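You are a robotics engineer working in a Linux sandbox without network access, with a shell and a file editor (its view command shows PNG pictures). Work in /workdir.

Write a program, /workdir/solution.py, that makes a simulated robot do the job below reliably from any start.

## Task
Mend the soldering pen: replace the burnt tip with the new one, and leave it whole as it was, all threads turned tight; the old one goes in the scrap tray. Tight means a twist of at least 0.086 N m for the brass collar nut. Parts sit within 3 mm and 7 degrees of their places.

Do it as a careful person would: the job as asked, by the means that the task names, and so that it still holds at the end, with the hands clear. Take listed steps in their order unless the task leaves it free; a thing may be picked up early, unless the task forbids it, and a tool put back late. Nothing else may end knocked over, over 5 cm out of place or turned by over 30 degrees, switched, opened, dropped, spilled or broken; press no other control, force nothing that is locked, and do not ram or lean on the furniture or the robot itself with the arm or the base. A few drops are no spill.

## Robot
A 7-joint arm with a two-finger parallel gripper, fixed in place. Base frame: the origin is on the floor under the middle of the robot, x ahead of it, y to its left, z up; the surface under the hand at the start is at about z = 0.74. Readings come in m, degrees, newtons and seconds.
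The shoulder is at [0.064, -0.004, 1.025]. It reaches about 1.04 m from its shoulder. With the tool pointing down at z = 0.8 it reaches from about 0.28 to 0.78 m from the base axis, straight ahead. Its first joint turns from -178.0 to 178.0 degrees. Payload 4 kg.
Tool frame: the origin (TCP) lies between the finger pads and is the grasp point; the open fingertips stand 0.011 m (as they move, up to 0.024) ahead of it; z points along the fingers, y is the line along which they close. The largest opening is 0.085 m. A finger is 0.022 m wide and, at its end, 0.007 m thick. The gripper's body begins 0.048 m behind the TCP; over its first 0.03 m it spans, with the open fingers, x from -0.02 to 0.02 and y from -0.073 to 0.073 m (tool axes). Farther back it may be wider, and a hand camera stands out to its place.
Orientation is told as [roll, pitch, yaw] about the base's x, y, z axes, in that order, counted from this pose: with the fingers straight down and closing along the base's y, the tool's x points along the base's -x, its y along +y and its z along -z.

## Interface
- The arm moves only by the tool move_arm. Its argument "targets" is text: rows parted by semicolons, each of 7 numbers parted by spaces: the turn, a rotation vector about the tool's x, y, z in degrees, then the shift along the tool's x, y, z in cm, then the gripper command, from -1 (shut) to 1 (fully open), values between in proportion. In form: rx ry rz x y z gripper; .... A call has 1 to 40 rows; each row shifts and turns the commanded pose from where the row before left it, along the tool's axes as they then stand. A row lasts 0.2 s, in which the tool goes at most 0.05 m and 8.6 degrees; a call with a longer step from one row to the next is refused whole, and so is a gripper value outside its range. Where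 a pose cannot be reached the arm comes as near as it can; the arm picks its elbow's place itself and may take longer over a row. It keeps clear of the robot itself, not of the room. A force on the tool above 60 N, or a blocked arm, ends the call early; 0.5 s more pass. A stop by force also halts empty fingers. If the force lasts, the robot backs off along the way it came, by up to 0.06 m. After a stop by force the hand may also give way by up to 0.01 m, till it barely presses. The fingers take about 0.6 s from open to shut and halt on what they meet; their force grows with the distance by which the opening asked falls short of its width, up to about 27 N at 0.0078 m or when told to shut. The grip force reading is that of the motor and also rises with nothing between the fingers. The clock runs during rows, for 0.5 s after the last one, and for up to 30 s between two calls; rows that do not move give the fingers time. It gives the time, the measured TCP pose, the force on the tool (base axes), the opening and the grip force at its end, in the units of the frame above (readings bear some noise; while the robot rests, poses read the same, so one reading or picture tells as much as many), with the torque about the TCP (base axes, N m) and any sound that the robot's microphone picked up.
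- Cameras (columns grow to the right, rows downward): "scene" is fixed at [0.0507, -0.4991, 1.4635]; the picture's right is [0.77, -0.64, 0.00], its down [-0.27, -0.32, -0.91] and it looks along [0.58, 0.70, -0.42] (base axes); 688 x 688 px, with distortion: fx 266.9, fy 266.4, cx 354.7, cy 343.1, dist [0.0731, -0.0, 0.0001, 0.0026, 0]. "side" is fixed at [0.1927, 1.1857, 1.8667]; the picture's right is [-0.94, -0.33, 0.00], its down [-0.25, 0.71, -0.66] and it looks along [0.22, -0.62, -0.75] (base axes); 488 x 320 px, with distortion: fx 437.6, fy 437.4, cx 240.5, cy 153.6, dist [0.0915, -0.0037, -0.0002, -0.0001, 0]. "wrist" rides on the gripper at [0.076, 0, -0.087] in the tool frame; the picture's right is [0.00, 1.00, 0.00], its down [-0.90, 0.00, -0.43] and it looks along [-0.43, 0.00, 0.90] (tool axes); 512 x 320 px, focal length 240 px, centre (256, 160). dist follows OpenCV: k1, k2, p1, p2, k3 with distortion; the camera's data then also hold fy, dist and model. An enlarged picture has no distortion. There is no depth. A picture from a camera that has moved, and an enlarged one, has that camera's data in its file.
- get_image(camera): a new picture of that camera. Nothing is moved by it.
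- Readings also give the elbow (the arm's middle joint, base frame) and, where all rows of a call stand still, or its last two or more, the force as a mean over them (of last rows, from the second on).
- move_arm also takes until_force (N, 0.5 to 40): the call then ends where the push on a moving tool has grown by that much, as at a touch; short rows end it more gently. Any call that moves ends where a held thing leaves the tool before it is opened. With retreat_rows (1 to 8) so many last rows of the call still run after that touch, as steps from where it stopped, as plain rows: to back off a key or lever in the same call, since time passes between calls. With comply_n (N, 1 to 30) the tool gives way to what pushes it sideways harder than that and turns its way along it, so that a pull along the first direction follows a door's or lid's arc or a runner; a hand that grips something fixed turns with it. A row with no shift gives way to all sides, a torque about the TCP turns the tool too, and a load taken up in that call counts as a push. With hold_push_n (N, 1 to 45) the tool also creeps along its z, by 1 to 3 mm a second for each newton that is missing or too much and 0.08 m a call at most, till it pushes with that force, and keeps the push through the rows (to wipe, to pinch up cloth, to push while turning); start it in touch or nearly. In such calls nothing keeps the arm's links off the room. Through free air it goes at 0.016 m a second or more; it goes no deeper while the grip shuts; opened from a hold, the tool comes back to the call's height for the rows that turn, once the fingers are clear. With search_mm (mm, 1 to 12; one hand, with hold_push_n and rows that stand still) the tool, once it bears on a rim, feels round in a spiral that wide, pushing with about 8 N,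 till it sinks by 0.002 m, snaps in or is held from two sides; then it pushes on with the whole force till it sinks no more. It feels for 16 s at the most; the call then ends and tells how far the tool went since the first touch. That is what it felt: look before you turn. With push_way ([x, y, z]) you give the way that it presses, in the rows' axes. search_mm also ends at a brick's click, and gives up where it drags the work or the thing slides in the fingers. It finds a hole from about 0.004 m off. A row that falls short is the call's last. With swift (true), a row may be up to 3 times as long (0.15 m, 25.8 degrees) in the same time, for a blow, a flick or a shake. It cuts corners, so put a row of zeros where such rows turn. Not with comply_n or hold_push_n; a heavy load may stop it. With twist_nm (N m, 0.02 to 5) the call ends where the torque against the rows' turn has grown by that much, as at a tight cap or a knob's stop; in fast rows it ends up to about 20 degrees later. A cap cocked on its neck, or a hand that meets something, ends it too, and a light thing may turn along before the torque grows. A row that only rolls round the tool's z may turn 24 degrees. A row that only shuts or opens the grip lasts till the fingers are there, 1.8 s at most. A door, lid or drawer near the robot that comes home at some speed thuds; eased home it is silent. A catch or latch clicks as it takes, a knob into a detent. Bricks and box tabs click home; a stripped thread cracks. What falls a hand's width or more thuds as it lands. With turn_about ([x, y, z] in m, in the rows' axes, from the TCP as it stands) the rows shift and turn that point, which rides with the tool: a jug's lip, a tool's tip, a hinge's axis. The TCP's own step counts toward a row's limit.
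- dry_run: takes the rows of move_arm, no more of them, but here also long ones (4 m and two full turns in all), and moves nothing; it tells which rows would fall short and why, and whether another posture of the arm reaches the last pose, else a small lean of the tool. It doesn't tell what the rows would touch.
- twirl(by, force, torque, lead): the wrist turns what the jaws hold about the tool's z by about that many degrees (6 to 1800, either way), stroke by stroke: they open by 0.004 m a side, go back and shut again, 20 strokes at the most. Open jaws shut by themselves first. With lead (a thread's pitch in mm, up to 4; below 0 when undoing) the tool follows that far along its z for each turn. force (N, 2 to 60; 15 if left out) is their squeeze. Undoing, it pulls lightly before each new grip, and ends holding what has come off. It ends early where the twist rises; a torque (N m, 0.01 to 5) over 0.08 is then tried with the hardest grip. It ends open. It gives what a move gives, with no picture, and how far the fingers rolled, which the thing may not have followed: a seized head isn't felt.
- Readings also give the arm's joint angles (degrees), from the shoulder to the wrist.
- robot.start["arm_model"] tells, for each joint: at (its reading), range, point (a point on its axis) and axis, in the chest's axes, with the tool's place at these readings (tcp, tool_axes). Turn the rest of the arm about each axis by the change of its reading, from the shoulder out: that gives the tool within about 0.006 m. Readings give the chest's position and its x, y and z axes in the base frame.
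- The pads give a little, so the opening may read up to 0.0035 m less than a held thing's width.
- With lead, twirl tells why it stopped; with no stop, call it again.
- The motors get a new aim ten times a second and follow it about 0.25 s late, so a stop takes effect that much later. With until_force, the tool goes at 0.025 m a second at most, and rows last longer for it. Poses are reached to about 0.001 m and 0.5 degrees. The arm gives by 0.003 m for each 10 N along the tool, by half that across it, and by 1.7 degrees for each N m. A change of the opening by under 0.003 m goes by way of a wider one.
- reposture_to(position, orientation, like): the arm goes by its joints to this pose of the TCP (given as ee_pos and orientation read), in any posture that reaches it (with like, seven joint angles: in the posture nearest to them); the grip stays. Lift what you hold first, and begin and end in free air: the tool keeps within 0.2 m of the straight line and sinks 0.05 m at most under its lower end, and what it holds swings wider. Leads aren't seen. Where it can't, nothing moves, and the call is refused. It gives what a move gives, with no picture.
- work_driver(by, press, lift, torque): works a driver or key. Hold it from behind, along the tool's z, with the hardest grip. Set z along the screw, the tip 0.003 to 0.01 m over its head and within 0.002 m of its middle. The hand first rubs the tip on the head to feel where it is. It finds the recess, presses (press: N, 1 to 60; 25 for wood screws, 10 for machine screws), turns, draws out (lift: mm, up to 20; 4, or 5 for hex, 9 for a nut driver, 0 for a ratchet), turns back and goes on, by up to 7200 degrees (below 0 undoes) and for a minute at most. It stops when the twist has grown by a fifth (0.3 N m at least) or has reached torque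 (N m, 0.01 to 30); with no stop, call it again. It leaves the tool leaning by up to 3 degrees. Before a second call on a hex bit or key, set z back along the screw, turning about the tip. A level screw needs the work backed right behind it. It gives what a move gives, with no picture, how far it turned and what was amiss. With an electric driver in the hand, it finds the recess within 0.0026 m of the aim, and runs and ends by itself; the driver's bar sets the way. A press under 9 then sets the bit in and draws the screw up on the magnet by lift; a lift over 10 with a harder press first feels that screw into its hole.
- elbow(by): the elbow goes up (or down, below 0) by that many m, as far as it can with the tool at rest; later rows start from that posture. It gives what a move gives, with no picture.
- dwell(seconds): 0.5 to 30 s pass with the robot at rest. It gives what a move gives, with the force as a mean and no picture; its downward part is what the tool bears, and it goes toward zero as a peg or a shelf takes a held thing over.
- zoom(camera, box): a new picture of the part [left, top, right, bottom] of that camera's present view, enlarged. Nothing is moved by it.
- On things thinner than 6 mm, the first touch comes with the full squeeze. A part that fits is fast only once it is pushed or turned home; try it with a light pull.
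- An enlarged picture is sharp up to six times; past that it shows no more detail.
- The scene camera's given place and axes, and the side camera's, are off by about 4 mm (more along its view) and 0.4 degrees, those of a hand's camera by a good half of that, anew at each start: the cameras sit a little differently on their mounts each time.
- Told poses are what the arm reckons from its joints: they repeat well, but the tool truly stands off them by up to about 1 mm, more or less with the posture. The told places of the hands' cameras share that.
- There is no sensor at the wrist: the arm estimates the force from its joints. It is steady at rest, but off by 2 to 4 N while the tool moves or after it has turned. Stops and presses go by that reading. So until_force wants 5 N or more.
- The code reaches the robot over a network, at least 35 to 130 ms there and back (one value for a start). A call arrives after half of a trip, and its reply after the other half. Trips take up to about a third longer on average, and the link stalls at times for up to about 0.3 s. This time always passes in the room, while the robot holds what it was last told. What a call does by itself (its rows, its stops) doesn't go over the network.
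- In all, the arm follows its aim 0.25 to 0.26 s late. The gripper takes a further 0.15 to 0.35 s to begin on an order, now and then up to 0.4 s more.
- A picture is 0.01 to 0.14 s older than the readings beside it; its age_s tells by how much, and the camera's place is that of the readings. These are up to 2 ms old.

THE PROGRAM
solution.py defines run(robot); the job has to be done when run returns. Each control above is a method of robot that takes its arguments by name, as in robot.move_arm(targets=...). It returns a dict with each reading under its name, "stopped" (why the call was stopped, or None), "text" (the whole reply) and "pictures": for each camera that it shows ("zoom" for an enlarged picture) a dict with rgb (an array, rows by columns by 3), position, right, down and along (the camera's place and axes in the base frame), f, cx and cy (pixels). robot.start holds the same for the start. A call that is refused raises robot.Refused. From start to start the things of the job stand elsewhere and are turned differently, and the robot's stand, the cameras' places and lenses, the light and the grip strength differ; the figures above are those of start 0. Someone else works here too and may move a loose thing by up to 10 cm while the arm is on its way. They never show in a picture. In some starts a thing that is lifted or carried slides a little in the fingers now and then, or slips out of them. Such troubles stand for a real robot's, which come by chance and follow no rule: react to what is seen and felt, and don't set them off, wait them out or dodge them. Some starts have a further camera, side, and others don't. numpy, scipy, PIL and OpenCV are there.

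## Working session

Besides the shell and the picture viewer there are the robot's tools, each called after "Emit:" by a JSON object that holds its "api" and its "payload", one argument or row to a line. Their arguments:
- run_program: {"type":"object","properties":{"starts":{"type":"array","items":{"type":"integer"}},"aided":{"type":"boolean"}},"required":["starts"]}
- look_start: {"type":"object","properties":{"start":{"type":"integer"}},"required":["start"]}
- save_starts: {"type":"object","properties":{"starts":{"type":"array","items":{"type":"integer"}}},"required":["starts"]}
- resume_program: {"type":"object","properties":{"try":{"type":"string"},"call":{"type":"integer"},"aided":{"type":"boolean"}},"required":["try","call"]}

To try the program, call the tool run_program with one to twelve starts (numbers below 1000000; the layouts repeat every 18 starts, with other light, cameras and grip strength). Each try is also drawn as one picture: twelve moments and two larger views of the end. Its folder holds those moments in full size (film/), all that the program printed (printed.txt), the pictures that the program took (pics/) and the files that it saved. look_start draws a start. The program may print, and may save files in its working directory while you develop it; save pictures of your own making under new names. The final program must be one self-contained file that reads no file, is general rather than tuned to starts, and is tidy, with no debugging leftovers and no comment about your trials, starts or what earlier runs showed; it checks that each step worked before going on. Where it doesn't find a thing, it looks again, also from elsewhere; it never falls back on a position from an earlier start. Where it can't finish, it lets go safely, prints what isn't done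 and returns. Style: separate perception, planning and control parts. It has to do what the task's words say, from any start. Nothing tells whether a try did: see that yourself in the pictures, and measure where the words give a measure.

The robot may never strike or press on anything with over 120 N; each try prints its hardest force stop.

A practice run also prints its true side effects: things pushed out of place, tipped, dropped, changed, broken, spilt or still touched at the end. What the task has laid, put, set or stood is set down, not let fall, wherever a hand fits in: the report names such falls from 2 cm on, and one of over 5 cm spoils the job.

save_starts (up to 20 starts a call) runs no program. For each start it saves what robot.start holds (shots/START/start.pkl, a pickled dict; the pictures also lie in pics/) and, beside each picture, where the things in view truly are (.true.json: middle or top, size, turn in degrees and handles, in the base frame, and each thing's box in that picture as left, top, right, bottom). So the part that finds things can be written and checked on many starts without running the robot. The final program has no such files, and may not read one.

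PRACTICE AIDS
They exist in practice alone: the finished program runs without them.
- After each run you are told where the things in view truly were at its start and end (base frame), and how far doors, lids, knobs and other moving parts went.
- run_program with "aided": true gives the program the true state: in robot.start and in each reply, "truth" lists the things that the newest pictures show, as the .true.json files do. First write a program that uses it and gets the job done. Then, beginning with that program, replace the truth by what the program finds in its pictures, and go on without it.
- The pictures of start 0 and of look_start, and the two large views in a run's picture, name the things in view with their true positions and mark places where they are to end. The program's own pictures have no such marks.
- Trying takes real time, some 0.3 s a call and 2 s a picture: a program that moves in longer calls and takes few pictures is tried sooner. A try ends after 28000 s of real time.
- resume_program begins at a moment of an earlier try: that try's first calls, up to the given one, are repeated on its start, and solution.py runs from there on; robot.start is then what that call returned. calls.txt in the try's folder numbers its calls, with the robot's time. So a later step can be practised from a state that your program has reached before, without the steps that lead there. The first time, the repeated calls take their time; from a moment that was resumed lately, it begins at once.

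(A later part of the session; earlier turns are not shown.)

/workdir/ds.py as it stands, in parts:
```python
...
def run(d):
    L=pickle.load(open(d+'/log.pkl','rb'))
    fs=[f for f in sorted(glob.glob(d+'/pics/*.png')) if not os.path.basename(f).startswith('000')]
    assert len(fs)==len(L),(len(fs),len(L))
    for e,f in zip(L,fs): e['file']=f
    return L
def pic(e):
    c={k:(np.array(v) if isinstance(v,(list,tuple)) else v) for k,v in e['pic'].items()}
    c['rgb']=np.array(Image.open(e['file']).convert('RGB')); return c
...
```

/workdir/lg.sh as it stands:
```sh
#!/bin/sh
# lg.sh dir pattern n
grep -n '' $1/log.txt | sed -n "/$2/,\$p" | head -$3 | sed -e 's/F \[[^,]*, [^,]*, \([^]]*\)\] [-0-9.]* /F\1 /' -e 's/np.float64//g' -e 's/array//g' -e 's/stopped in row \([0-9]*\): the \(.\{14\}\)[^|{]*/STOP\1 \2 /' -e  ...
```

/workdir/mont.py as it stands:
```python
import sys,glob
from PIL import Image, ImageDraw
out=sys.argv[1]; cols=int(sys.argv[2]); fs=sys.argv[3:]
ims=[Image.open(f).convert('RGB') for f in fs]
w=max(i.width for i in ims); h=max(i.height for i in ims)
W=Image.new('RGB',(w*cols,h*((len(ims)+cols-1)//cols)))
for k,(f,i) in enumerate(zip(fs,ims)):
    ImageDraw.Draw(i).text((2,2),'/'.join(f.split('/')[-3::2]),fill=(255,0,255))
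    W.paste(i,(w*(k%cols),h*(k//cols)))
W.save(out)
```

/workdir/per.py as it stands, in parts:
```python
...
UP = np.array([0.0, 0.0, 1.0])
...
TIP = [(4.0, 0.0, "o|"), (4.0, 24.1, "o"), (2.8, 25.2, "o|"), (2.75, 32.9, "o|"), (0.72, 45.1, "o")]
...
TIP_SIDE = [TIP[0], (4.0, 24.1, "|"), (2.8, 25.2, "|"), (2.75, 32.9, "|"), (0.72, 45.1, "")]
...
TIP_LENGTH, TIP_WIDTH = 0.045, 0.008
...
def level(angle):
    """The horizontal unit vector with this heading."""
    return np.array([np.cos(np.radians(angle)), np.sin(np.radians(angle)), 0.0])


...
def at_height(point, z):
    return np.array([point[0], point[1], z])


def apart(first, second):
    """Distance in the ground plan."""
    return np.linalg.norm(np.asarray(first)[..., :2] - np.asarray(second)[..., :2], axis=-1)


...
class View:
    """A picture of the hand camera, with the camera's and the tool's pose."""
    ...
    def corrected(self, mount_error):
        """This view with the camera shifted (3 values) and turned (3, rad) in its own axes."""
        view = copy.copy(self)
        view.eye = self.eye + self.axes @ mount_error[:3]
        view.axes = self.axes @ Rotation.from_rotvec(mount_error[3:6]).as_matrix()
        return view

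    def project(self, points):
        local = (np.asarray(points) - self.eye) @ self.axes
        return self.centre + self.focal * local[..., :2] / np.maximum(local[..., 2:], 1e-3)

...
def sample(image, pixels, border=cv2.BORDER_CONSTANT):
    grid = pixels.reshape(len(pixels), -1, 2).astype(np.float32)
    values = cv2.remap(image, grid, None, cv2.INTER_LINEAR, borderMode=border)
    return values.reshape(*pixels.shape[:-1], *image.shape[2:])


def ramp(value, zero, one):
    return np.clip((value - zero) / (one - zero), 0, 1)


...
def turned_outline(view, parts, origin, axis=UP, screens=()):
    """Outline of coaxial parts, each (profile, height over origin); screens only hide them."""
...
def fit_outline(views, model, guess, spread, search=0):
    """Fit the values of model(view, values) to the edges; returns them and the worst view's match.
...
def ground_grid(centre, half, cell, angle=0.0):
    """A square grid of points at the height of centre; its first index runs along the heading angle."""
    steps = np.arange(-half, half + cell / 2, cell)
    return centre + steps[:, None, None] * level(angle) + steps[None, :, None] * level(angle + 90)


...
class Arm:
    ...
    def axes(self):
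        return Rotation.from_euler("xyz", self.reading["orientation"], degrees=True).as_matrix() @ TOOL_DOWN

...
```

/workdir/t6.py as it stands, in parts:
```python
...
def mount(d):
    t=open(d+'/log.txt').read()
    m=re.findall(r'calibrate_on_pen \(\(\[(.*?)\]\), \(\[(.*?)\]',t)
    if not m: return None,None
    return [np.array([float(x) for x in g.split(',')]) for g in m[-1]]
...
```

```bash
cd /workdir && cat t6.py | head -30; cat ds.py; cat > t13.py <<'E'
from t6 import *
def cases(pats=('runs/028_*','runs/029_*')):
    for pat in pats:
        for d in sorted(glob.glob(pat)):
            me,seat=mount(d)
            for e in ds.run(d):
                if 'sight_lying' in e['tag'] or e['tag'].endswith('examine'):
                    yield e,me,seat
if __name__=='__main__':
    for e,me,seat in cases(): print(e['file'][5:],e['tag'].split('/')[-1],e['T']['new'])
E
python3 t13.py
```

```text
import sys,re,glob,pickle,os
from per import *
import ds
def mount(d):
    t=open(d+'/log.txt').read()
    m=re.findall(r'calibrate_on_pen \(\(\[(.*?)\]\), \(\[(.*?)\]',t)
    if not m: return None,None
    return [np.array([float(x) for x in g.split(',')]) for g in m[-1]]
def items(pat,end):
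    for d in sorted(glob.glob(pat)):
        if not os.path.exists(d+'/log.pkl'): continue
        me,seat=mount(d)
        if me is None: continue
        for e in ds.run(d):
            if e['tag'].endswith(end): yield e,View(ds.pic(e)).corrected(me),seat
def hangs(pat):
    for e,v,_ in items(pat,'hang'):
        p=np.array(e['r']['ee_pos']); w=e['r']['grip_width']
        if w<0.007: continue
        n='bar' if w>0.009 else min(('old','new'),key=lambda n:np.linalg.norm(p-e['T'][n][0]))
        yield e,v,n,p[2]-e['T'][n][0][2]+(0.026 if n=='bar' else 0.0223)
import pickle,glob,os,numpy as np
from PIL import Image
def run(d):
    L=pickle.load(open(d+'/log.pkl','rb'))
    fs=[f for f in sorted(glob.glob(d+'/pics/*.png')) if not os.path.basename(f).startswith('000')]
    assert len(fs)==len(L),(len(fs),len(L))
    for e,f in zip(L,fs): e['file']=f
    return L
def pic(e):
    c={k:(np.array(v) if isinstance(v,(list,tuple)) else v) for k,v in e['pic'].items()}
    c['rgb']=np.array(Image.open(e['file']).convert('RGB')); return c
def tagged(tag,pat='runs/011_*'):
    return [e for d in sorted(glob.glob(pat)) if os.path.exists(d+'/log.pkl') for e in run(d) if e['tag']==tag]
if __name__=='__main__':
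    import sys
    print(' '.join(e['file'] for t in sys.argv[2:] for e in tagged(t,sys.argv[1])))
028_start42/pics/077_zoom.png examine ([0.396, 0.536, 0.744], -85.0, 90)
028_start42/pics/084_zoom.png sight_lying ([0.396, 0.536, 0.744], -85.0, 90)
028_start42/pics/105_zoom.png sight_lying ([0.441, 0.276, 0.744], 34.0, 90)
028_start42/pics/161_zoom.png examine ([0.484, 0.262, 0.744], -127.0, 90)
028_start42/pics/166_zoom.png sight_lying ([0.484, 0.262, 0.744], -127.0, 90)
028_start42/pics/185_zoom.png sight_lying ([0.442, 0.276, 0.744], 33.0, 90)
028_start42/pics/240_zoom.png examine ([0.414, 0.282, 0.744], 119.0, 90)
028_start42/pics/246_zoom.png sight_lying ([0.414, 0.282, 0.744], 119.0, 90)
028_start42/pics/263_zoom.png sight_lying ([0.46, 0.244, 0.744], 33.0, 90)
028_start43/pics/038_zoom.png examine ([0.452, 0.327, 0.772], -87.0, 0)
028_start43/pics/042_zoom.png examine ([0.452, 0.327, 0.772], -87.0, 0)
028_start43/pics/046_zoom.png examine ([0.452, 0.327, 0.772], -87.0, 0)
028_start43/pics/050_zoom.png examine ([0.452, 0.327, 0.772], -87.0, 0)
028_start45/pics/076_zoom.png examine ([0.321, 0.526, 0.754], -97.0, 90)
028_start45/pics/082_zoom.png sight_lying ([0.321, 0.526, 0.754], -97.0, 90)
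028_start45/pics/102_zoom.png sight_lying ([0.347, 0.223, 0.744], -135.0, 90)
028_start45/pics/126_zoom.png examine ([0.362, 0.207, 0.762], -121.0, 0)
028_start45/pics/129_zoom.png examine ([0.362, 0.207, 0.762], -121.0, 0)
028_start45/pics/133_zoom.png examine ([0.362, 0.207, 0.762], -121.0, 0)
028_start45/pics/137_zoom.png examine ([0.362, 0.207, 0.762], -121.0, 0)
028_start49/pics/077_zoom.png examine ([0.335, 0.438, 0.754], 86.0, 90)
028_start49/pics/084_zoom.png sight_lying ([0.335, 0.438, 0.754], 86.0, 90)
029_start43/pics/078_zoom.png examine ([0.429, 0.271, 0.744], -63.0, 90)
029_start43/pics/082_zoom.png examine ([0.429, 0.271, 0.744], -63.0, 90)
029_start43/pics/088_zoom.png sight_lying ([0.429, 0.271, 0.744], -63.0, 90)
029_start45/pics/077_zoom.png examine ([0.322, 0.525, 0.754], -97.0, 90)
029_start45/pics/083_zoom.png sight_lying ([0.322, 0.525, 0.754], -97.0, 90)
029_start45/pics/105_zoom.png sight_lying ([0.347, 0.222, 0.744], -135.0, 90)
029_start45/pics/167_zoom.png examine ([0.456, 0.277, 0.744], -66.0, 90)
029_start45/pics/173_zoom.png sight_lying ([0.456, 0.277, 0.744], -66.0, 90)
029_start45/pics/193_zoom.png sight_lying ([0.348, 0.223, 0.744], -135.0, 90)
029_start45/pics/253_zoom.png examine ([0.536, 0.243, 0.744], -130.0, 90)
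029_start45/pics/259_zoom.png sight_lying ([0.536, 0.243, 0.744], -130.0, 90)
029_start45/pics/277_zoom.png sight_lying ([0.345, 0.224, 0.744], 45.0, 90)
029_start49/pics/078_zoom.png examine ([0.337, 0.44, 0.754], 85.0, 90)
029_start49/pics/085_zoom.png sight_lying ([0.337, 0.44, 0.754], 85.0, 90)
029_start49/pics/107_zoom.png sight_lying ([0.277, 0.317, 0.744], 49.0, 90)
029_start49/pics/172_zoom.png examine ([0.254, 0.459, 0.744], 130.0, 90)
029_start49/pics/178_zoom.png sight_lying ([0.254, 0.459, 0.744], 130.0, 90)
029_start54/pics/082_zoom.png examine ([0.447, 0.299, 0.744], -124.0, 90)
029_start54/pics/088_zoom.png sight_lying ([0.447, 0.299, 0.744], -124.0, 90)
029_start54/pics/092_zoom.png examine ([0.447, 0.299, 0.744], -124.0, 90)
029_start54/pics/098_zoom.png sight_lying ([0.447, 0.299, 0.744], -124.0, 90)
029_start55/pics/080_zoom.png examine ([0.279, 0.409, 0.744], -42.0, 90)
029_start55/pics/086_zoom.png sight_lying ([0.279, 0.409, 0.744], -42.0, 90)
029_start55/pics/107_zoom.png sight_lying ([0.314, 0.283, 0.744], 45.0, 90)
029_start55/pics/134_zoom.png examine ([0.278, 0.279, 0.744], 82.0, 90)
```

```bash
cd /workdir && R=runs; python3 mont.py m.png 3 $R/029_start54/pics/082_zoom.png $R/029_start54/pics/088_zoom.png $R/029_start55/pics/086_zoom.png $R/029_start55/pics/107_zoom.png $R/029_start49/pics/172_zoom.png $R/029_start49/pics/178_zoom.png $R/029_start43/pics/088_zoom.png $R/028_start42/pics/105_zoom.png $R/029_start45/pics/193_zoom.png; ./lg.sh runs/029_start43 'sight_lying' 50 220
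```

```text
122:## sight_lying [0.4294 0.2703 0.7403] 
123:71 move 102.1 [0.43, 0.2697, 0.839] [-0.2, 0.1, -5.8] F1.9 w 0.034 0.1 [-4, 4, 135] 
124:72 dwel 103.2 [0.4296, 0.2696, 0.8391] [-0.1, 0.0, -5.8] F2.0 w 0.034 0.0 [-4, 4, 135] 
125:73 zoom [184, 103, 328, 192] 
126: > locate_lying_tip (([0.4296, 0.2702, 0.7403]), (207.87901832470573), (0.6830480198640958))
127:## shift_lying new tip [0.4495 0.2807 0.7403] 207.87901832470573 [0.4502 0.2101 0.7403] 294.4435508126723 
128:74 move 112.3 [0.4393, 0.2743, 0.8128] [-0.1, -0.1, -152.0] F3.9 w 0.034 0.0 [20, -18, 8] 
129:## pinch new tip 
130:75 move 113.4 [0.4392, 0.2741, 0.813] [-0.1, -0.1, -152.0] F3.9 w 0.018 0.1 [20, -18, 8] 
131:76 move 114.2 [0.4395, 0.2742, 0.793] [-0.1, -0.1, -152.0] F4.8 w 0.018 0.0 [18, -18, 9] | new ([0.388, 0.236, 0.744], -58.0, 90)
132:77 dwel 115.2 [0.4394, 0.2743, 0.7932] [-0.1, -0.1, -152.0] F4.6 w 0.018 0.1 [18, -18, 9] | new ([0.377, 0.226, 0.744], -55.0, 90)
133:78 move 117.3 [0.4387, 0.2754, 0.7644] [-0.1, -0.1, -152.0] F0.4 w 0.018 0.0 [17, -20, 10] 6 
134:79 move 119.1 [0.4391, 0.2751, 0.7641] [-0.1, 0.0, -152.0] F0.9 w 0.0 20.5 [17, -20, 10] 
135:80 move 120.8 [0.4394, 0.2759, 0.7938] [-0.1, 0.1, -152.0] F-2.5 w 0.0 21.5 [18, -18, 8] 
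136:81 move 121.9 [0.4387, 0.2752, 0.7934] [-0.1, 0.1, -152.0] F-2.2 w 0.018 0.2 [18, -18, 8] 
137:82 move 122.7 [0.4515, 0.2812, 0.7936] [-0.1, 0.0, -152.0] F-2.8 w 0.018 0.1 [20, -20, 9] 
138:83 dwel 123.7 [0.4511, 0.2813, 0.7935] [-0.1, 0.1, -152.0] F-2.5 w 0.018 0.0 [20, -20, 9] 
139:84 move 125.7 [0.451, 0.2819, 0.7741] [-0.1, 0.1, -152.0] F2.9 w 0.018 0.1 [18, -20, 10] 6 STOP7 force on the t 
140:85 move 127.0 [0.4515, 0.2816, 0.7944] [-0.1, 0.1, -152.0] F0.3 w 0.018 0.1 [19, -19, 9] 
141:86 move 128.0 [0.427, 0.2683, 0.7944] [0.2, 0.0, -152.4] F0.1 w 0.018 0.0 [19, -19, 9] 
142:87 dwel 129.1 [0.4269, 0.2683, 0.7933] [0.2, -0.1, -152.4] F0.9 w 0.018 0.0 [19, -19, 9] 
143:88 move 131.2 [0.4262, 0.2681, 0.7646] [0.2, -0.1, -152.4] F0.8 w 0.018 0.1 [18, -20, 10] 6 
144:89 move 132.4 [0.4262, 0.268, 0.7646] [0.2, -0.1, -152.4] F-0.1 w 0.0 21.0 [18, -20, 10] 
145:90 move 134.1 [0.4267, 0.2684, 0.7943] [0.2, 0.0, -152.3] F-0.3 w 0.0 21.0 [19, -19, 8] 
146:91 move 135.4 [0.4267, 0.2684, 0.7942] [0.2, -0.1, -152.3] F-1.1 w 0.018 0.2 [19, -19, 8] 
147:!! pinch Setback('the fingers missed the lying new tip')
148:!! shift_lying Setback('the fingers missed the lying new tip')
149:!! stand_up Setback('the fingers missed the lying new tip')
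150:!! examine Setback('the fingers missed the lying new tip')
151:!! locate Setback('the fingers missed the lying new tip')
```

View /workdir/m.png

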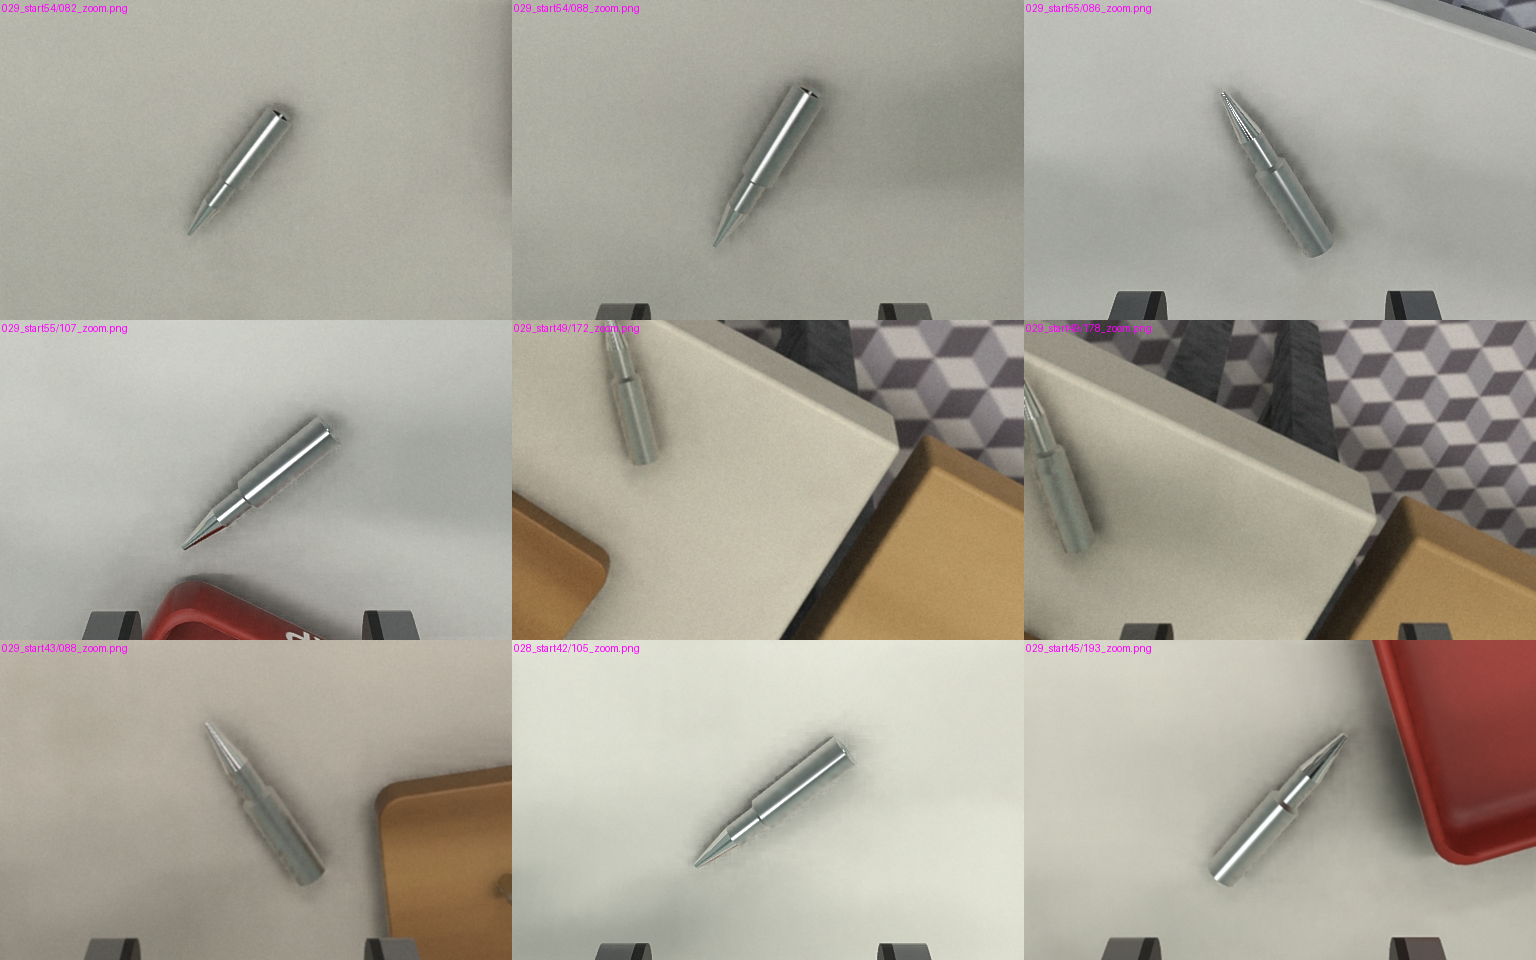

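```bash
cd /workdir && cat > t14.py <<'E'
from t6 import *
import t9,t13,time
from multiprocessing import Pool
def loc(view, guess, search, lo=0.4, hi=1.6, med=41, gw=2.0, refine=True):
    def model(view, values):
        middle = at_height(values, guess[2] + TIP_WIDTH / 2)
        return turned_outline(view, [(TIP_SIDE, -TIP_LENGTH / 2)], middle, level(values[2]))
    grid = ground_grid(guess + TIP_WIDTH / 2 * UP, search + 0.028, 0.0005)
    plan = sample(view.tone, view.project(grid), cv2.BORDER_REPLICATE)
    plain = cv2.medianBlur((15 * plan).astype(np.uint8), med) / 15
    odd = cv2.morphologyEx(ramp(np.linalg.norm(plan - plain, axis=-1), lo, hi).astype(np.float32), cv2.MORPH_CLOSE, np.ones((5,5)))
    window = 1000 * ground_grid(np.zeros(3), 0.028, 0.0005)
    radii, heights, _ = zip(*TIP)
    fits = []
    for angle in range(0, 360, 4):
        along, across = window @ level(angle) + heights[-1] / 2, abs(window @ level(angle + 90))
        inside = across < np.interp(along, heights, radii, left=0, right=0)
        around = ~inside & (across < 8) & (abs(along - heights[-1] / 2) < 27)
        score = cv2.matchTemplate(odd, (inside / inside.sum() - around / around.sum()).astype(np.float32), cv2.TM_CCORR)
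        i, j = np.unravel_index(score.argmax(), score.shape)
        fits.append((score.max(), *grid[i + 56, j + 56, :2], angle))
    q, *v = max(fits)
    rev = max(f[0] for f in fits if abs((f[3] - v[2] + 180) % 360 - 180) > 90)
    v2, q2 = fit_outline([view], model, v, (0.001, 0.001, 3))
    return v, q, rev, v2, q2, odd
C=[c for c in t9.cases() if 'zoom' in c[0]['file']]+[(e,View(ds.pic(e)).corrected(me),seat) for e,me,seat in t13.cases()]
def one(a):
    i,kw=a
    cv2.setNumThreads(1)
    e,v,seat=C[i]; rng=np.random.default_rng(i)
    n=min(('new','old','bar'),key=lambda n:np.linalg.norm(v.project(np.array(e['T'][n][0]))-[256,160]))
    p,yaw,tilt=e['T'][n]; p=np.array(p)
    o=np.array([*rng.uniform(-.007,.007,2),0])
    if p[2]>0.8 or np.linalg.norm(v.project(p)-[256,160])>90:
        ray=v.axes@[*(np.array([256,160])-v.centre)/v.focal,1]; q=v.eye+ray*(0.74-v.eye[2])/ray[2]
        if min(np.linalg.norm(v.project(np.array(e['T'][m][0]))-[256,160]) for m in('new','old','bar'))<130: return
        r=loc(v,q,0.02,**kw); return (i,'none',r[1],r[2],r[4],0,0,0,0)
    g=p-(0.004 if tilt>45 else 0.022 if n!='bar' else 0.026)*UP
    r=loc(v,g+o,0.02,**kw)
    da=lambda a:abs((a-yaw)%180-90)
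    return (i,n+('L' if tilt>45 else 'U'),r[1],r[2],r[4],apart(r[0],p)*1e3,da(r[0][2]),apart(r[3],p)*1e3,da(r[3][2]))
def ev(kw,show=False):
    with Pool(2) as P: R=[r for r in P.map(one,[(i,kw) for i in range(len(C))]) if r]
    print(kw)
    for k in sorted({r[1] for r in R}):
        A=np.array([r[2:] for r in R if r[1]==k]); pc=lambda x:np.percentile(x,[0,10,50,90,100]).round(2)
        if k[-1]=='L': print(' ',k,len(A),'q',pc(A[:,0]),'margin',pc(A[:,0]-A[:,1]),'edge',pc(A[:,2]),'\n       e',pc(A[:,3])[2:],pc(A[:,4])[2:],'ref',pc(A[:,5])[2:],pc(A[:,6])[2:])
        else: print(' ',k,len(A),'q',pc(A[:,0]),'edge',pc(A[:,2]))
    return R
if __name__=='__main__':
    for kw in [{},dict(lo=1,hi=3),dict(lo=1,hi=3,med=61),dict(lo=1.5,hi=4,med=61)]: ev(kw)
E
time python3 t14.py
```

```text
{}
  barL 7 q [0.43 0.43 0.48 0.52 0.55] margin [0.01 0.01 0.01 0.07 0.09] edge [0.26 0.26 0.41 0.46 0.48] 
       e [13.71 17.57 18.08] [16.  16.4 17. ] ref [13.61 17.23 18.14] [15.2  16.84 17.03]
  barU 54 q [0.42 0.44 0.48 0.53 0.61] edge [0.12 0.15 0.21 0.29 0.31]
  newL 63 q [0.49 0.54 0.64 0.71 0.78] margin [0.   0.01 0.04 0.07 0.1 ] edge [0.23 0.3  0.49 0.74 0.79] 
       e [ 2.64  6.64 10.76] [ 2.  8. 14.] ref [ 2.39  6.6  11.01] [ 1.74  7.62 15.03]
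  newU 23 q [0.27 0.32 0.43 0.6  0.65] edge [0.02 0.07 0.14 0.34 0.4 ]
  none 38 q [0.16 0.25 0.45 0.57 0.7 ] edge [0.04 0.1  0.23 0.42 0.5 ]
  oldL 12 q [0.49 0.53 0.62 0.67 0.74] margin [0.   0.01 0.03 0.08 0.15] edge [0.21 0.26 0.43 0.58 0.92] 
       e [ 7.84 21.26 25.83] [ 1.  30.8 69. ] ref [ 7.74 21.03 25.79] [ 1.83 30.91 68.38]
  oldU 6 q [0.52 0.55 0.6  0.64 0.65] edge [0.24 0.25 0.35 0.49 0.49]
{'lo': 1, 'hi': 3}
  barL 7 q [0.41 0.41 0.44 0.52 0.54] margin [0.01 0.01 0.02 0.04 0.06] edge [0.19 0.22 0.39 0.53 0.6 ] 
       e [18.08 25.17 27.56] [24. 83. 83.] ref [18.14 25.2  27.74] [23.79 83.45 84.19]
  barU 54 q [0.37 0.38 0.42 0.45 0.5 ] edge [0.1  0.13 0.18 0.26 0.31]
  newL 63 q [0.26 0.5  0.63 0.76 0.87] margin [0.   0.02 0.08 0.12 0.2 ] edge [0.19 0.44 0.58 0.78 0.85] 
       e [ 2.12  4.14 24.51] [ 1.  3. 87.] ref [ 1.76  3.91 25.1 ] [ 0.92  3.33 88.12]
  newU 23 q [0.13 0.16 0.3  0.42 0.5 ] edge [0.06 0.09 0.18 0.34 0.4 ]
  none 38 q [0.1  0.14 0.34 0.61 0.63] edge [0.05 0.1  0.28 0.42 0.61]
  oldL 12 q [0.45 0.53 0.63 0.8  0.82] margin [0.   0.01 0.03 0.11 0.15] edge [0.26 0.35 0.55 0.9  0.92] 
       e [ 7.66 15.24 26.74] [ 1. 29. 31.] ref [ 7.63 15.59 26.72] [ 0.77 28.61 29.61]
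  oldU 6 q [0.49 0.52 0.61 0.69 0.69] edge [0.25 0.27 0.34 0.47 0.47]
{'lo': 1, 'hi': 3, 'med': 61}
  barL 7 q [0.43 0.44 0.46 0.5  0.51] margin [0.   0.   0.03 0.05 0.05] edge [0.06 0.14 0.27 0.5  0.53] 
       e [16.59 24.98 26.43] [20.  35.4 36. ] ref [16.58 25.01 26.36] [19.81 35.63 35.94]
  barU 54 q [0.42 0.43 0.47 0.54 0.6 ] edge [0.09 0.12 0.19 0.28 0.35]
  newL 63 q [0.49 0.54 0.67 0.77 0.83] margin [0.01 0.03 0.06 0.12 0.14] edge [0.3  0.44 0.61 0.78 0.86] 
       e [ 1.94  3.43 12.23] [1. 3. 8.] ref [ 1.62  3.39 12.24] [1.05 3.69 7.35]
  newU 23 q [0.2  0.28 0.34 0.48 0.53] edge [0.07 0.09 0.13 0.22 0.4 ]
  none 38 q [0.15 0.23 0.42 0.56 0.61] edge [0.04 0.11 0.26 0.42 0.58]
  oldL 12 q [0.48 0.59 0.68 0.74 0.75] margin [0.   0.01 0.03 0.14 0.16] edge [0.19 0.38 0.6  0.89 0.92] 
       e [ 3.14 26.51 28.32] [ 2.  30.8 37. ] ref [ 2.98 26.88 28.2 ] [ 1.89 30.91 38.4 ]
  oldU 6 q [0.5  0.51 0.62 0.68 0.69] edge [0.22 0.26 0.32 0.47 0.51]
{'lo': 1.5, 'hi': 4, 'med': 61}
  barL 7 q [0.38 0.4  0.46 0.47 0.48] margin [0.   0.01 0.02 0.06 0.06] edge [0.05 0.09 0.19 0.47 0.53] 
       e [23.2  26.77 27.27] [36.  80.6 83. ] ref [22.85 26.84 27.57] [35.94 80.44 83.89]
  barU 54 q [0.39 0.42 0.45 0.49 0.55] edge [0.1  0.13 0.18 0.25 0.29]
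  newL 63 q [0.29 0.37 0.56 0.75 0.85] margin [0.01 0.02 0.06 0.1  0.16] edge [0.26 0.44 0.6  0.78 0.86] 
       e [ 2.12  3.98 24.23] [ 1.  3. 87.] ref [ 1.84  3.84 24.8 ] [ 1.03  3.34 88.05]
  newU 23 q [0.11 0.2  0.27 0.33 0.43] edge [0.08 0.09 0.15 0.22 0.24]
  none 38 q [0.08 0.2  0.37 0.52 0.6 ] edge [0.04 0.09 0.26 0.43 0.49]
  oldL 12 q [0.5  0.54 0.68 0.76 0.79] margin [0.01 0.02 0.07 0.17 0.18] edge [0.26 0.44 0.7  0.89 0.92] 
       e [ 1.89  6.57 14.95] [ 1.   4.8 41. ] ref [ 1.62  6.1  14.82] [ 0.49  4.85 43.28]
  oldU 6 q [0.48 0.5  0.54 0.65 0.68] edge [0.3  0.3  0.32 0.52 0.56]
real	1m3.666s
user	1m56.898s
sys	0m2.697s
```

```bash
cd /workdir && cat > t15.py <<'E'
import t14
from t14 import *
def loc(view, guess, search, cell=0.0003, sens=0.25, blur=0.5, k=1.5, step=2, inner=0.0, outer=0.0, sm=0.7, pw=1):
    def model(view, values):
        middle = at_height(values, guess[2] + TIP_WIDTH / 2)
        return turned_outline(view, [(TIP_SIDE, -TIP_LENGTH / 2)], middle, level(values[2]))
    radii, heights, _ = zip(*TIP)
    n=int(0.028/cell); m=int(0.008/cell)
    along,across=np.meshgrid(np.arange(-n,n+1)*cell*1e3+22.55,abs(np.arange(-m,m+1))*cell*1e3,indexing='ij')
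    r=np.interp(along,heights,radii,left=-9,right=-9)
    line=np.exp(-0.5*((across-r)/(sm*cell*1e3))**2); ins=(across<r); out=across>r+0.6
    out&=across<5.5
    T=(line/line.sum()+inner*ins/ins.sum()-outer*out/out.sum()).astype(np.float32)
    fits=[]
    tone=cv2.GaussianBlur(view.tone,(0,0),blur)
    for angle in range(0,180,step):
        grid = ground_grid(guess + TIP_WIDTH / 2 * UP, search + 0.028, cell, angle)
        plan = sample(tone, view.project(grid), cv2.BORDER_REPLICATE)
        a,b=(np.sqrt((cv2.Sobel(plan,-1,*w,scale=1/8,ksize=3)**2).sum(-1)) for w in((1,0),(0,1)))
        E=np.tanh(np.maximum(a-k*b,0)/sens)
        for turn,t in((0,T),(180,T[::-1].copy())):
            score=cv2.matchTemplate(E,t,cv2.TM_CCORR)
            i, j = np.unravel_index(score.argmax(), score.shape)
            fits.append((score.max(), *grid[i + n, j + m, :2], angle+turn))
    q, *v = max(fits)
    rev = max(f[0] for f in fits if abs((f[3] - v[2] + 180) % 360 - 180) > 90)
    v2, q2 = fit_outline([view], model, v, (0.001, 0.001, 3))
    return v, q, rev, v2, q2, None
t14.loc=loc
t14.C[:]=[c for i,c in enumerate(C) if c[0]['T']['new'][2]>45 and i%2==0 or i%6==0 or '029_start5' in c[0]['file']]
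if __name__=='__main__':
    for kw in [dict(step=3),dict(step=3,outer=1),dict(step=3,outer=1,inner=0.5),dict(step=3,outer=1,inner=0.5,sens=0.15)]: ev(kw)
E
time python3 t15.py
```

```text
{'step': 3}
  barL 2 q [0.77 0.78 0.79 0.8  0.8 ] margin [0.04 0.04 0.04 0.04 0.04] edge [0.61 0.62 0.63 0.65 0.65] 
       e [4.   4.07 4.09] [17.5 18.7 19. ] ref [3.75 3.76 3.77] [17.85 18.25 18.35]
  barU 18 q [0.38 0.4  0.41 0.63 0.76] edge [0.28 0.28 0.3  0.47 0.59]
  newL 38 q [0.64 0.69 0.78 0.86 0.92] margin [0.   0.02 0.12 0.23 0.27] edge [0.47 0.51 0.7  0.86 0.91] 
       e [ 2.31  3.25 31.45] [ 1.  2. 64.] ref [ 1.91  3.04 31.66] [ 0.56  2.08 64.11]
  none 8 q [0.54 0.55 0.61 0.79 0.85] edge [0.33 0.36 0.4  0.55 0.57]
  oldL 6 q [0.73 0.75 0.82 0.86 0.88] margin [0.02 0.02 0.04 0.13 0.15] edge [0.54 0.68 0.88 0.91 0.93] 
       e [0.63 3.51 5.33] [ 0. 15. 29.] ref [0.86 3.58 5.49] [ 0.48 14.73 28.93]
  oldU 4 q [0.54 0.59 0.71 0.79 0.82] edge [0.39 0.42 0.5  0.52 0.52]
{'step': 3, 'outer': 1}
  barL 2 q [0.5 0.5 0.5 0.5 0.5] margin [0.05 0.05 0.05 0.05 0.06] edge [0.65 0.66 0.67 0.68 0.68] 
       e [3.79 3.89 3.91] [16. 16. 16.] ref [3.66 3.71 3.72] [16.86 17.25 17.34]
  barU 18 q [0.27 0.28 0.32 0.33 0.34] edge [0.29 0.29 0.3  0.44 0.48]
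  newL 38 q [0.4  0.45 0.55 0.7  0.75] margin [0.04 0.07 0.15 0.3  0.38] edge [0.43 0.5  0.73 0.86 0.91] 
       e [2.1  3.31 4.16] [1. 2. 4.] ref [1.56 3.36 4.28] [0.56 3.04 3.82]
  none 8 q [0.33 0.34 0.36 0.45 0.53] edge [0.33 0.35 0.37 0.52 0.53]
  oldL 6 q [0.46 0.47 0.53 0.71 0.77] margin [0.02 0.04 0.08 0.25 0.29] edge [0.51 0.53 0.76 0.88 0.89] 
       e [ 1.1   5.72 10.23] [ 0. 21. 32.] ref [ 1.25  5.94 10.21] [ 0.45 20.78 31.66]
  oldU 4 q [0.37 0.38 0.43 0.47 0.48] edge [0.32 0.33 0.42 0.54 0.56]
{'step': 3, 'outer': 1, 'inner': 0.5}
  barL 2 q [0.89 0.89 0.9  0.9  0.9 ] margin [0.06 0.06 0.07 0.07 0.07] edge [0.54 0.54 0.55 0.56 0.56] 
       e [2.76 2.85 2.88] [17.5 18.7 19. ] ref [3.09 3.1  3.1 ] [18.13 18.68 18.81]
  barU 18 q [0.38 0.39 0.43 0.56 0.67] edge [0.21 0.28 0.3  0.44 0.6 ]
  newL 38 q [0.63 0.76 0.91 1.02 1.12] margin [0.02 0.1  0.19 0.34 0.46] edge [0.37 0.47 0.72 0.86 0.91] 
       e [ 2.1   3.44 36.23] [ 1.  3. 27.] ref [ 1.56  3.67 36.23] [ 0.47  3.2  27.53]
  none 8 q [0.55 0.55 0.58 0.68 0.74] edge [0.36 0.37 0.43 0.54 0.55]
  oldL 6 q [0.6  0.66 0.78 0.88 0.94] margin [0.   0.01 0.06 0.15 0.19] edge [0.49 0.5  0.72 0.85 0.87] 
       e [ 4.59 31.84 34.18] [13. 44. 51.] ref [ 4.56 31.56 33.57] [13.74 44.07 50.44]
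  oldU 4 q [0.61 0.62 0.66 0.72 0.75] edge [0.35 0.37 0.45 0.52 0.53]
{'step': 3, 'outer': 1, 'inner': 0.5, 'sens': 0.15}
  barL 2 q [0.93 0.93 0.94 0.95 0.96] margin [0.05 0.05 0.05 0.05 0.06] edge [0.54 0.54 0.55 0.56 0.56] 
       e [2.76 2.85 2.88] [17.5 18.7 19. ] ref [3.09 3.1  3.1 ] [18.13 18.68 18.81]
  barU 18 q [0.43 0.45 0.49 0.64 0.76] edge [0.19 0.23 0.3  0.44 0.49]
  newL 38 q [0.73 0.83 0.94 1.06 1.15] margin [0.01 0.08 0.14 0.28 0.39] edge [0.37 0.47 0.69 0.86 0.91] 
       e [ 2.19  3.94 36.23] [ 1.  4. 27.] ref [ 1.67  3.84 36.23] [ 0.62  3.9  27.53]
  none 8 q [0.63 0.64 0.67 0.77 0.82] edge [0.29 0.3  0.39 0.53 0.54]
  oldL 6 q [0.63 0.71 0.86 0.93 0.96] margin [0.01 0.02 0.05 0.13 0.15] edge [0.49 0.5  0.71 0.85 0.87] 
       e [ 4.43 31.84 34.18] [13. 44. 51.] ref [ 4.42 31.56 33.57] [13.75 44.07 50.44]
  oldU 4 q [0.63 0.65 0.74 0.82 0.84] edge [0.35 0.36 0.44 0.53 0.55]
real	1m50.287s
user	3m32.440s
sys	0m1.430s
```

```bash
cd /workdir && grep -n 'find_board\|choose_swing' runs/029_start55/log.txt | cut -c1-200 | head; ./lg.sh runs/029_start55 'swing_upright' 24 240; ls runs/029_start55/film | head -20; grep -m1 -o 'tray ([^)]*)' runs/029_start55/log.txt
```

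```text
27:   > find_board Board(centre=([0.4133, 0.2859, 0.7583]), angle=155, score=(0.946130888214048))
28:   > find_board Board(centre=([0.3752, 0.6118, 0.7503]), angle=170, score=(0.9342917943458908))
32:   > find_board Board(centre=([0.3752, 0.6135, 0.7503]), angle=170, score=(0.9156275919970283))
88:   > find_board Board(centre=([0.6206, 0.1564, 0.7503]), angle=179, score=(0.3183580996808065))
103:   > find_board Board(centre=([0.414 , 0.2856, 0.7583]), angle=155, score=(0.946014745974799))
104:   > find_board Board(centre=([0.3746, 0.6118, 0.7503]), angle=170, score=(0.9447561322287199))
116:   > choose_swing (([0.3047, 0.2904, 0.7403]), (315.0419971215771))
177:   > find_board Board(centre=([0.3734, 0.6126, 0.7503]), angle=170, score=(0.7095314011006792))
190:   > find_board Board(centre=([0.3749, 0.6092, 0.7503]), angle=170, score=(0.8288320531644142))
203:   > find_board Board(centre=([0.3739, 0.6096, 0.7503]), angle=170, score=(0.869547533406904))
144:## swing_upright new tip [0.3258 0.2663 0.7403] 127.73989926105183 
145:89 move 153.0 [0.3074, 0.2896, 0.9026] [-0.1, -0.2, 127.7] F-3.1 w 0.0337 0.1 [16, -8, -94] 
146:90 move 153.7 [0.3069, 0.2897, 0.8623] [-0.1, -0.2, 127.7] F-2.1 w 0.0337 0.1 [17, -11, -91] 
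147:## pinch new tip 
148:91 move 154.8 [0.307, 0.2899, 0.8627] [-0.2, -0.2, 127.7] F-1.8 w 0.0176 0.1 [17, -11, -91] 
149:92 move 156.9 [0.3068, 0.2904, 0.7931] [-0.7, 54.8, 127.1] F-3.0 w 0.0176 0.1 [36, 13, -134] 
150:93 dwel 158.0 [0.3068, 0.2904, 0.7932] [-0.7, 54.7, 127.1] F-3.7 w 0.0176 0.1 [36, 13, -134] 
151:94 move 160.1 [0.3071, 0.2901, 0.7631] [0.2, 54.8, 127.9] F1.3 w 0.0176 0.1 [35, 12, -135] 6 
152:95 move 161.7 [0.3072, 0.29, 0.7632] [0.2, 54.8, 127.9] F0.4 w 0.0079 34.6 [35, 12, -135] | new ([0.313, 0.283, 0.744], 40.0, 90)
153:96 move 163.4 [0.307, 0.2899, 0.7932] [0.2, 54.8, 127.8] F-0.7 w 0.0079 35.1 [36, 13, -134] | new ([0.313, 0.283, 0.774], 40.0, 90)
154:## set_down [0.3371 0.2517 0.7708] 
155:97 move 166.3 [0.3379, 0.2518, 0.7909] [-0.1, -35.1, 128.1] F1.3 w 0.0079 35.6 [-24, -26, -47] | new ([0.327, 0.267, 0.782], 74.0, 177)
156:98 dwel 167.4 [0.3376, 0.2519, 0.7902] [0.1, -35.1, 128.0] F2.6 w 0.0079 34.7 [-24, -26, -47] | new ([0.326, 0.267, 0.781], 74.0, 177)
157:99 move 169.5 [0.3376, 0.2514, 0.7769] [0.0, -35.1, 128.0] F1.0 w 0.0079 35.2 [-24, -26, -46] 6 STOP8 force on the t | new ([0.326, 0.266, 0.768], 74.0, 178) | tray ([0.417, 0.285, 0.749], -116.0, 0)
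158:100 move 170.8 [0.3366, 0.2523, 0.7766] [0.0, -35.1, 127.5] F0.1 w 0.0343 0.0 [-24, -27, -46] | new ([0.278, 0.279, 0.744], 82.0, 90) | tray ([0.426, 0.29, 0.749], -119.0, 0)
159:101 move 172.2 [0.3363, 0.2518, 0.8509] [0.0, -34.9, 127.5] F-0.9 w 0.0343 0.0 [-24, -27, -51] 
160:102 move 180.8 [0.3244, 0.2667, 0.8993] [0.0, -0.2, 1.1] F2.1 w 0.0343 0.1 [-53, 30, 106] 
161:103 move 181.6 [0.3241, 0.2666, 0.8596] [-0.1, -0.1, 1.1] F2.4 w 0.0343 0.2 [-49, 34, 102] 
162:104 elbo 183.3 [0.3243, 0.267, 0.8598] [0.0, -0.2, 1.1] F2.1 w 0.0343 0.1 [-22, 15, 121] {'out of reach, approached as far as the arm can': 'row 1'} 
163:## close_in new tip [0.3258 0.2663 0.7403] 
164:105 move 185.1 [0.3243, 0.2665, 0.8396] [0.0, -0.2, 1.1] F3.1 w 0.0343 0.1 [-21, 16, 120] 
165:## sight new tip 0.012 
166:106 dwel 186.1 [0.3244, 0.2666, 0.8397] [0.0, -0.2, 1.1] F2.3 w 0.0343 0.1 [-21, 16, 120] 
167:107 zoom [189, 116, 317, 196] 
00_0s.png
01_20s.png
02_32s.png
03_49s.png
04_70s.png
05_81s.png
06_112s.png
07_128s.png
08_162s.png
09_191s.png
10_217s.png
11_254s.png
tray ([0.416, 0.284, 0.749], -115.0, 0)
```

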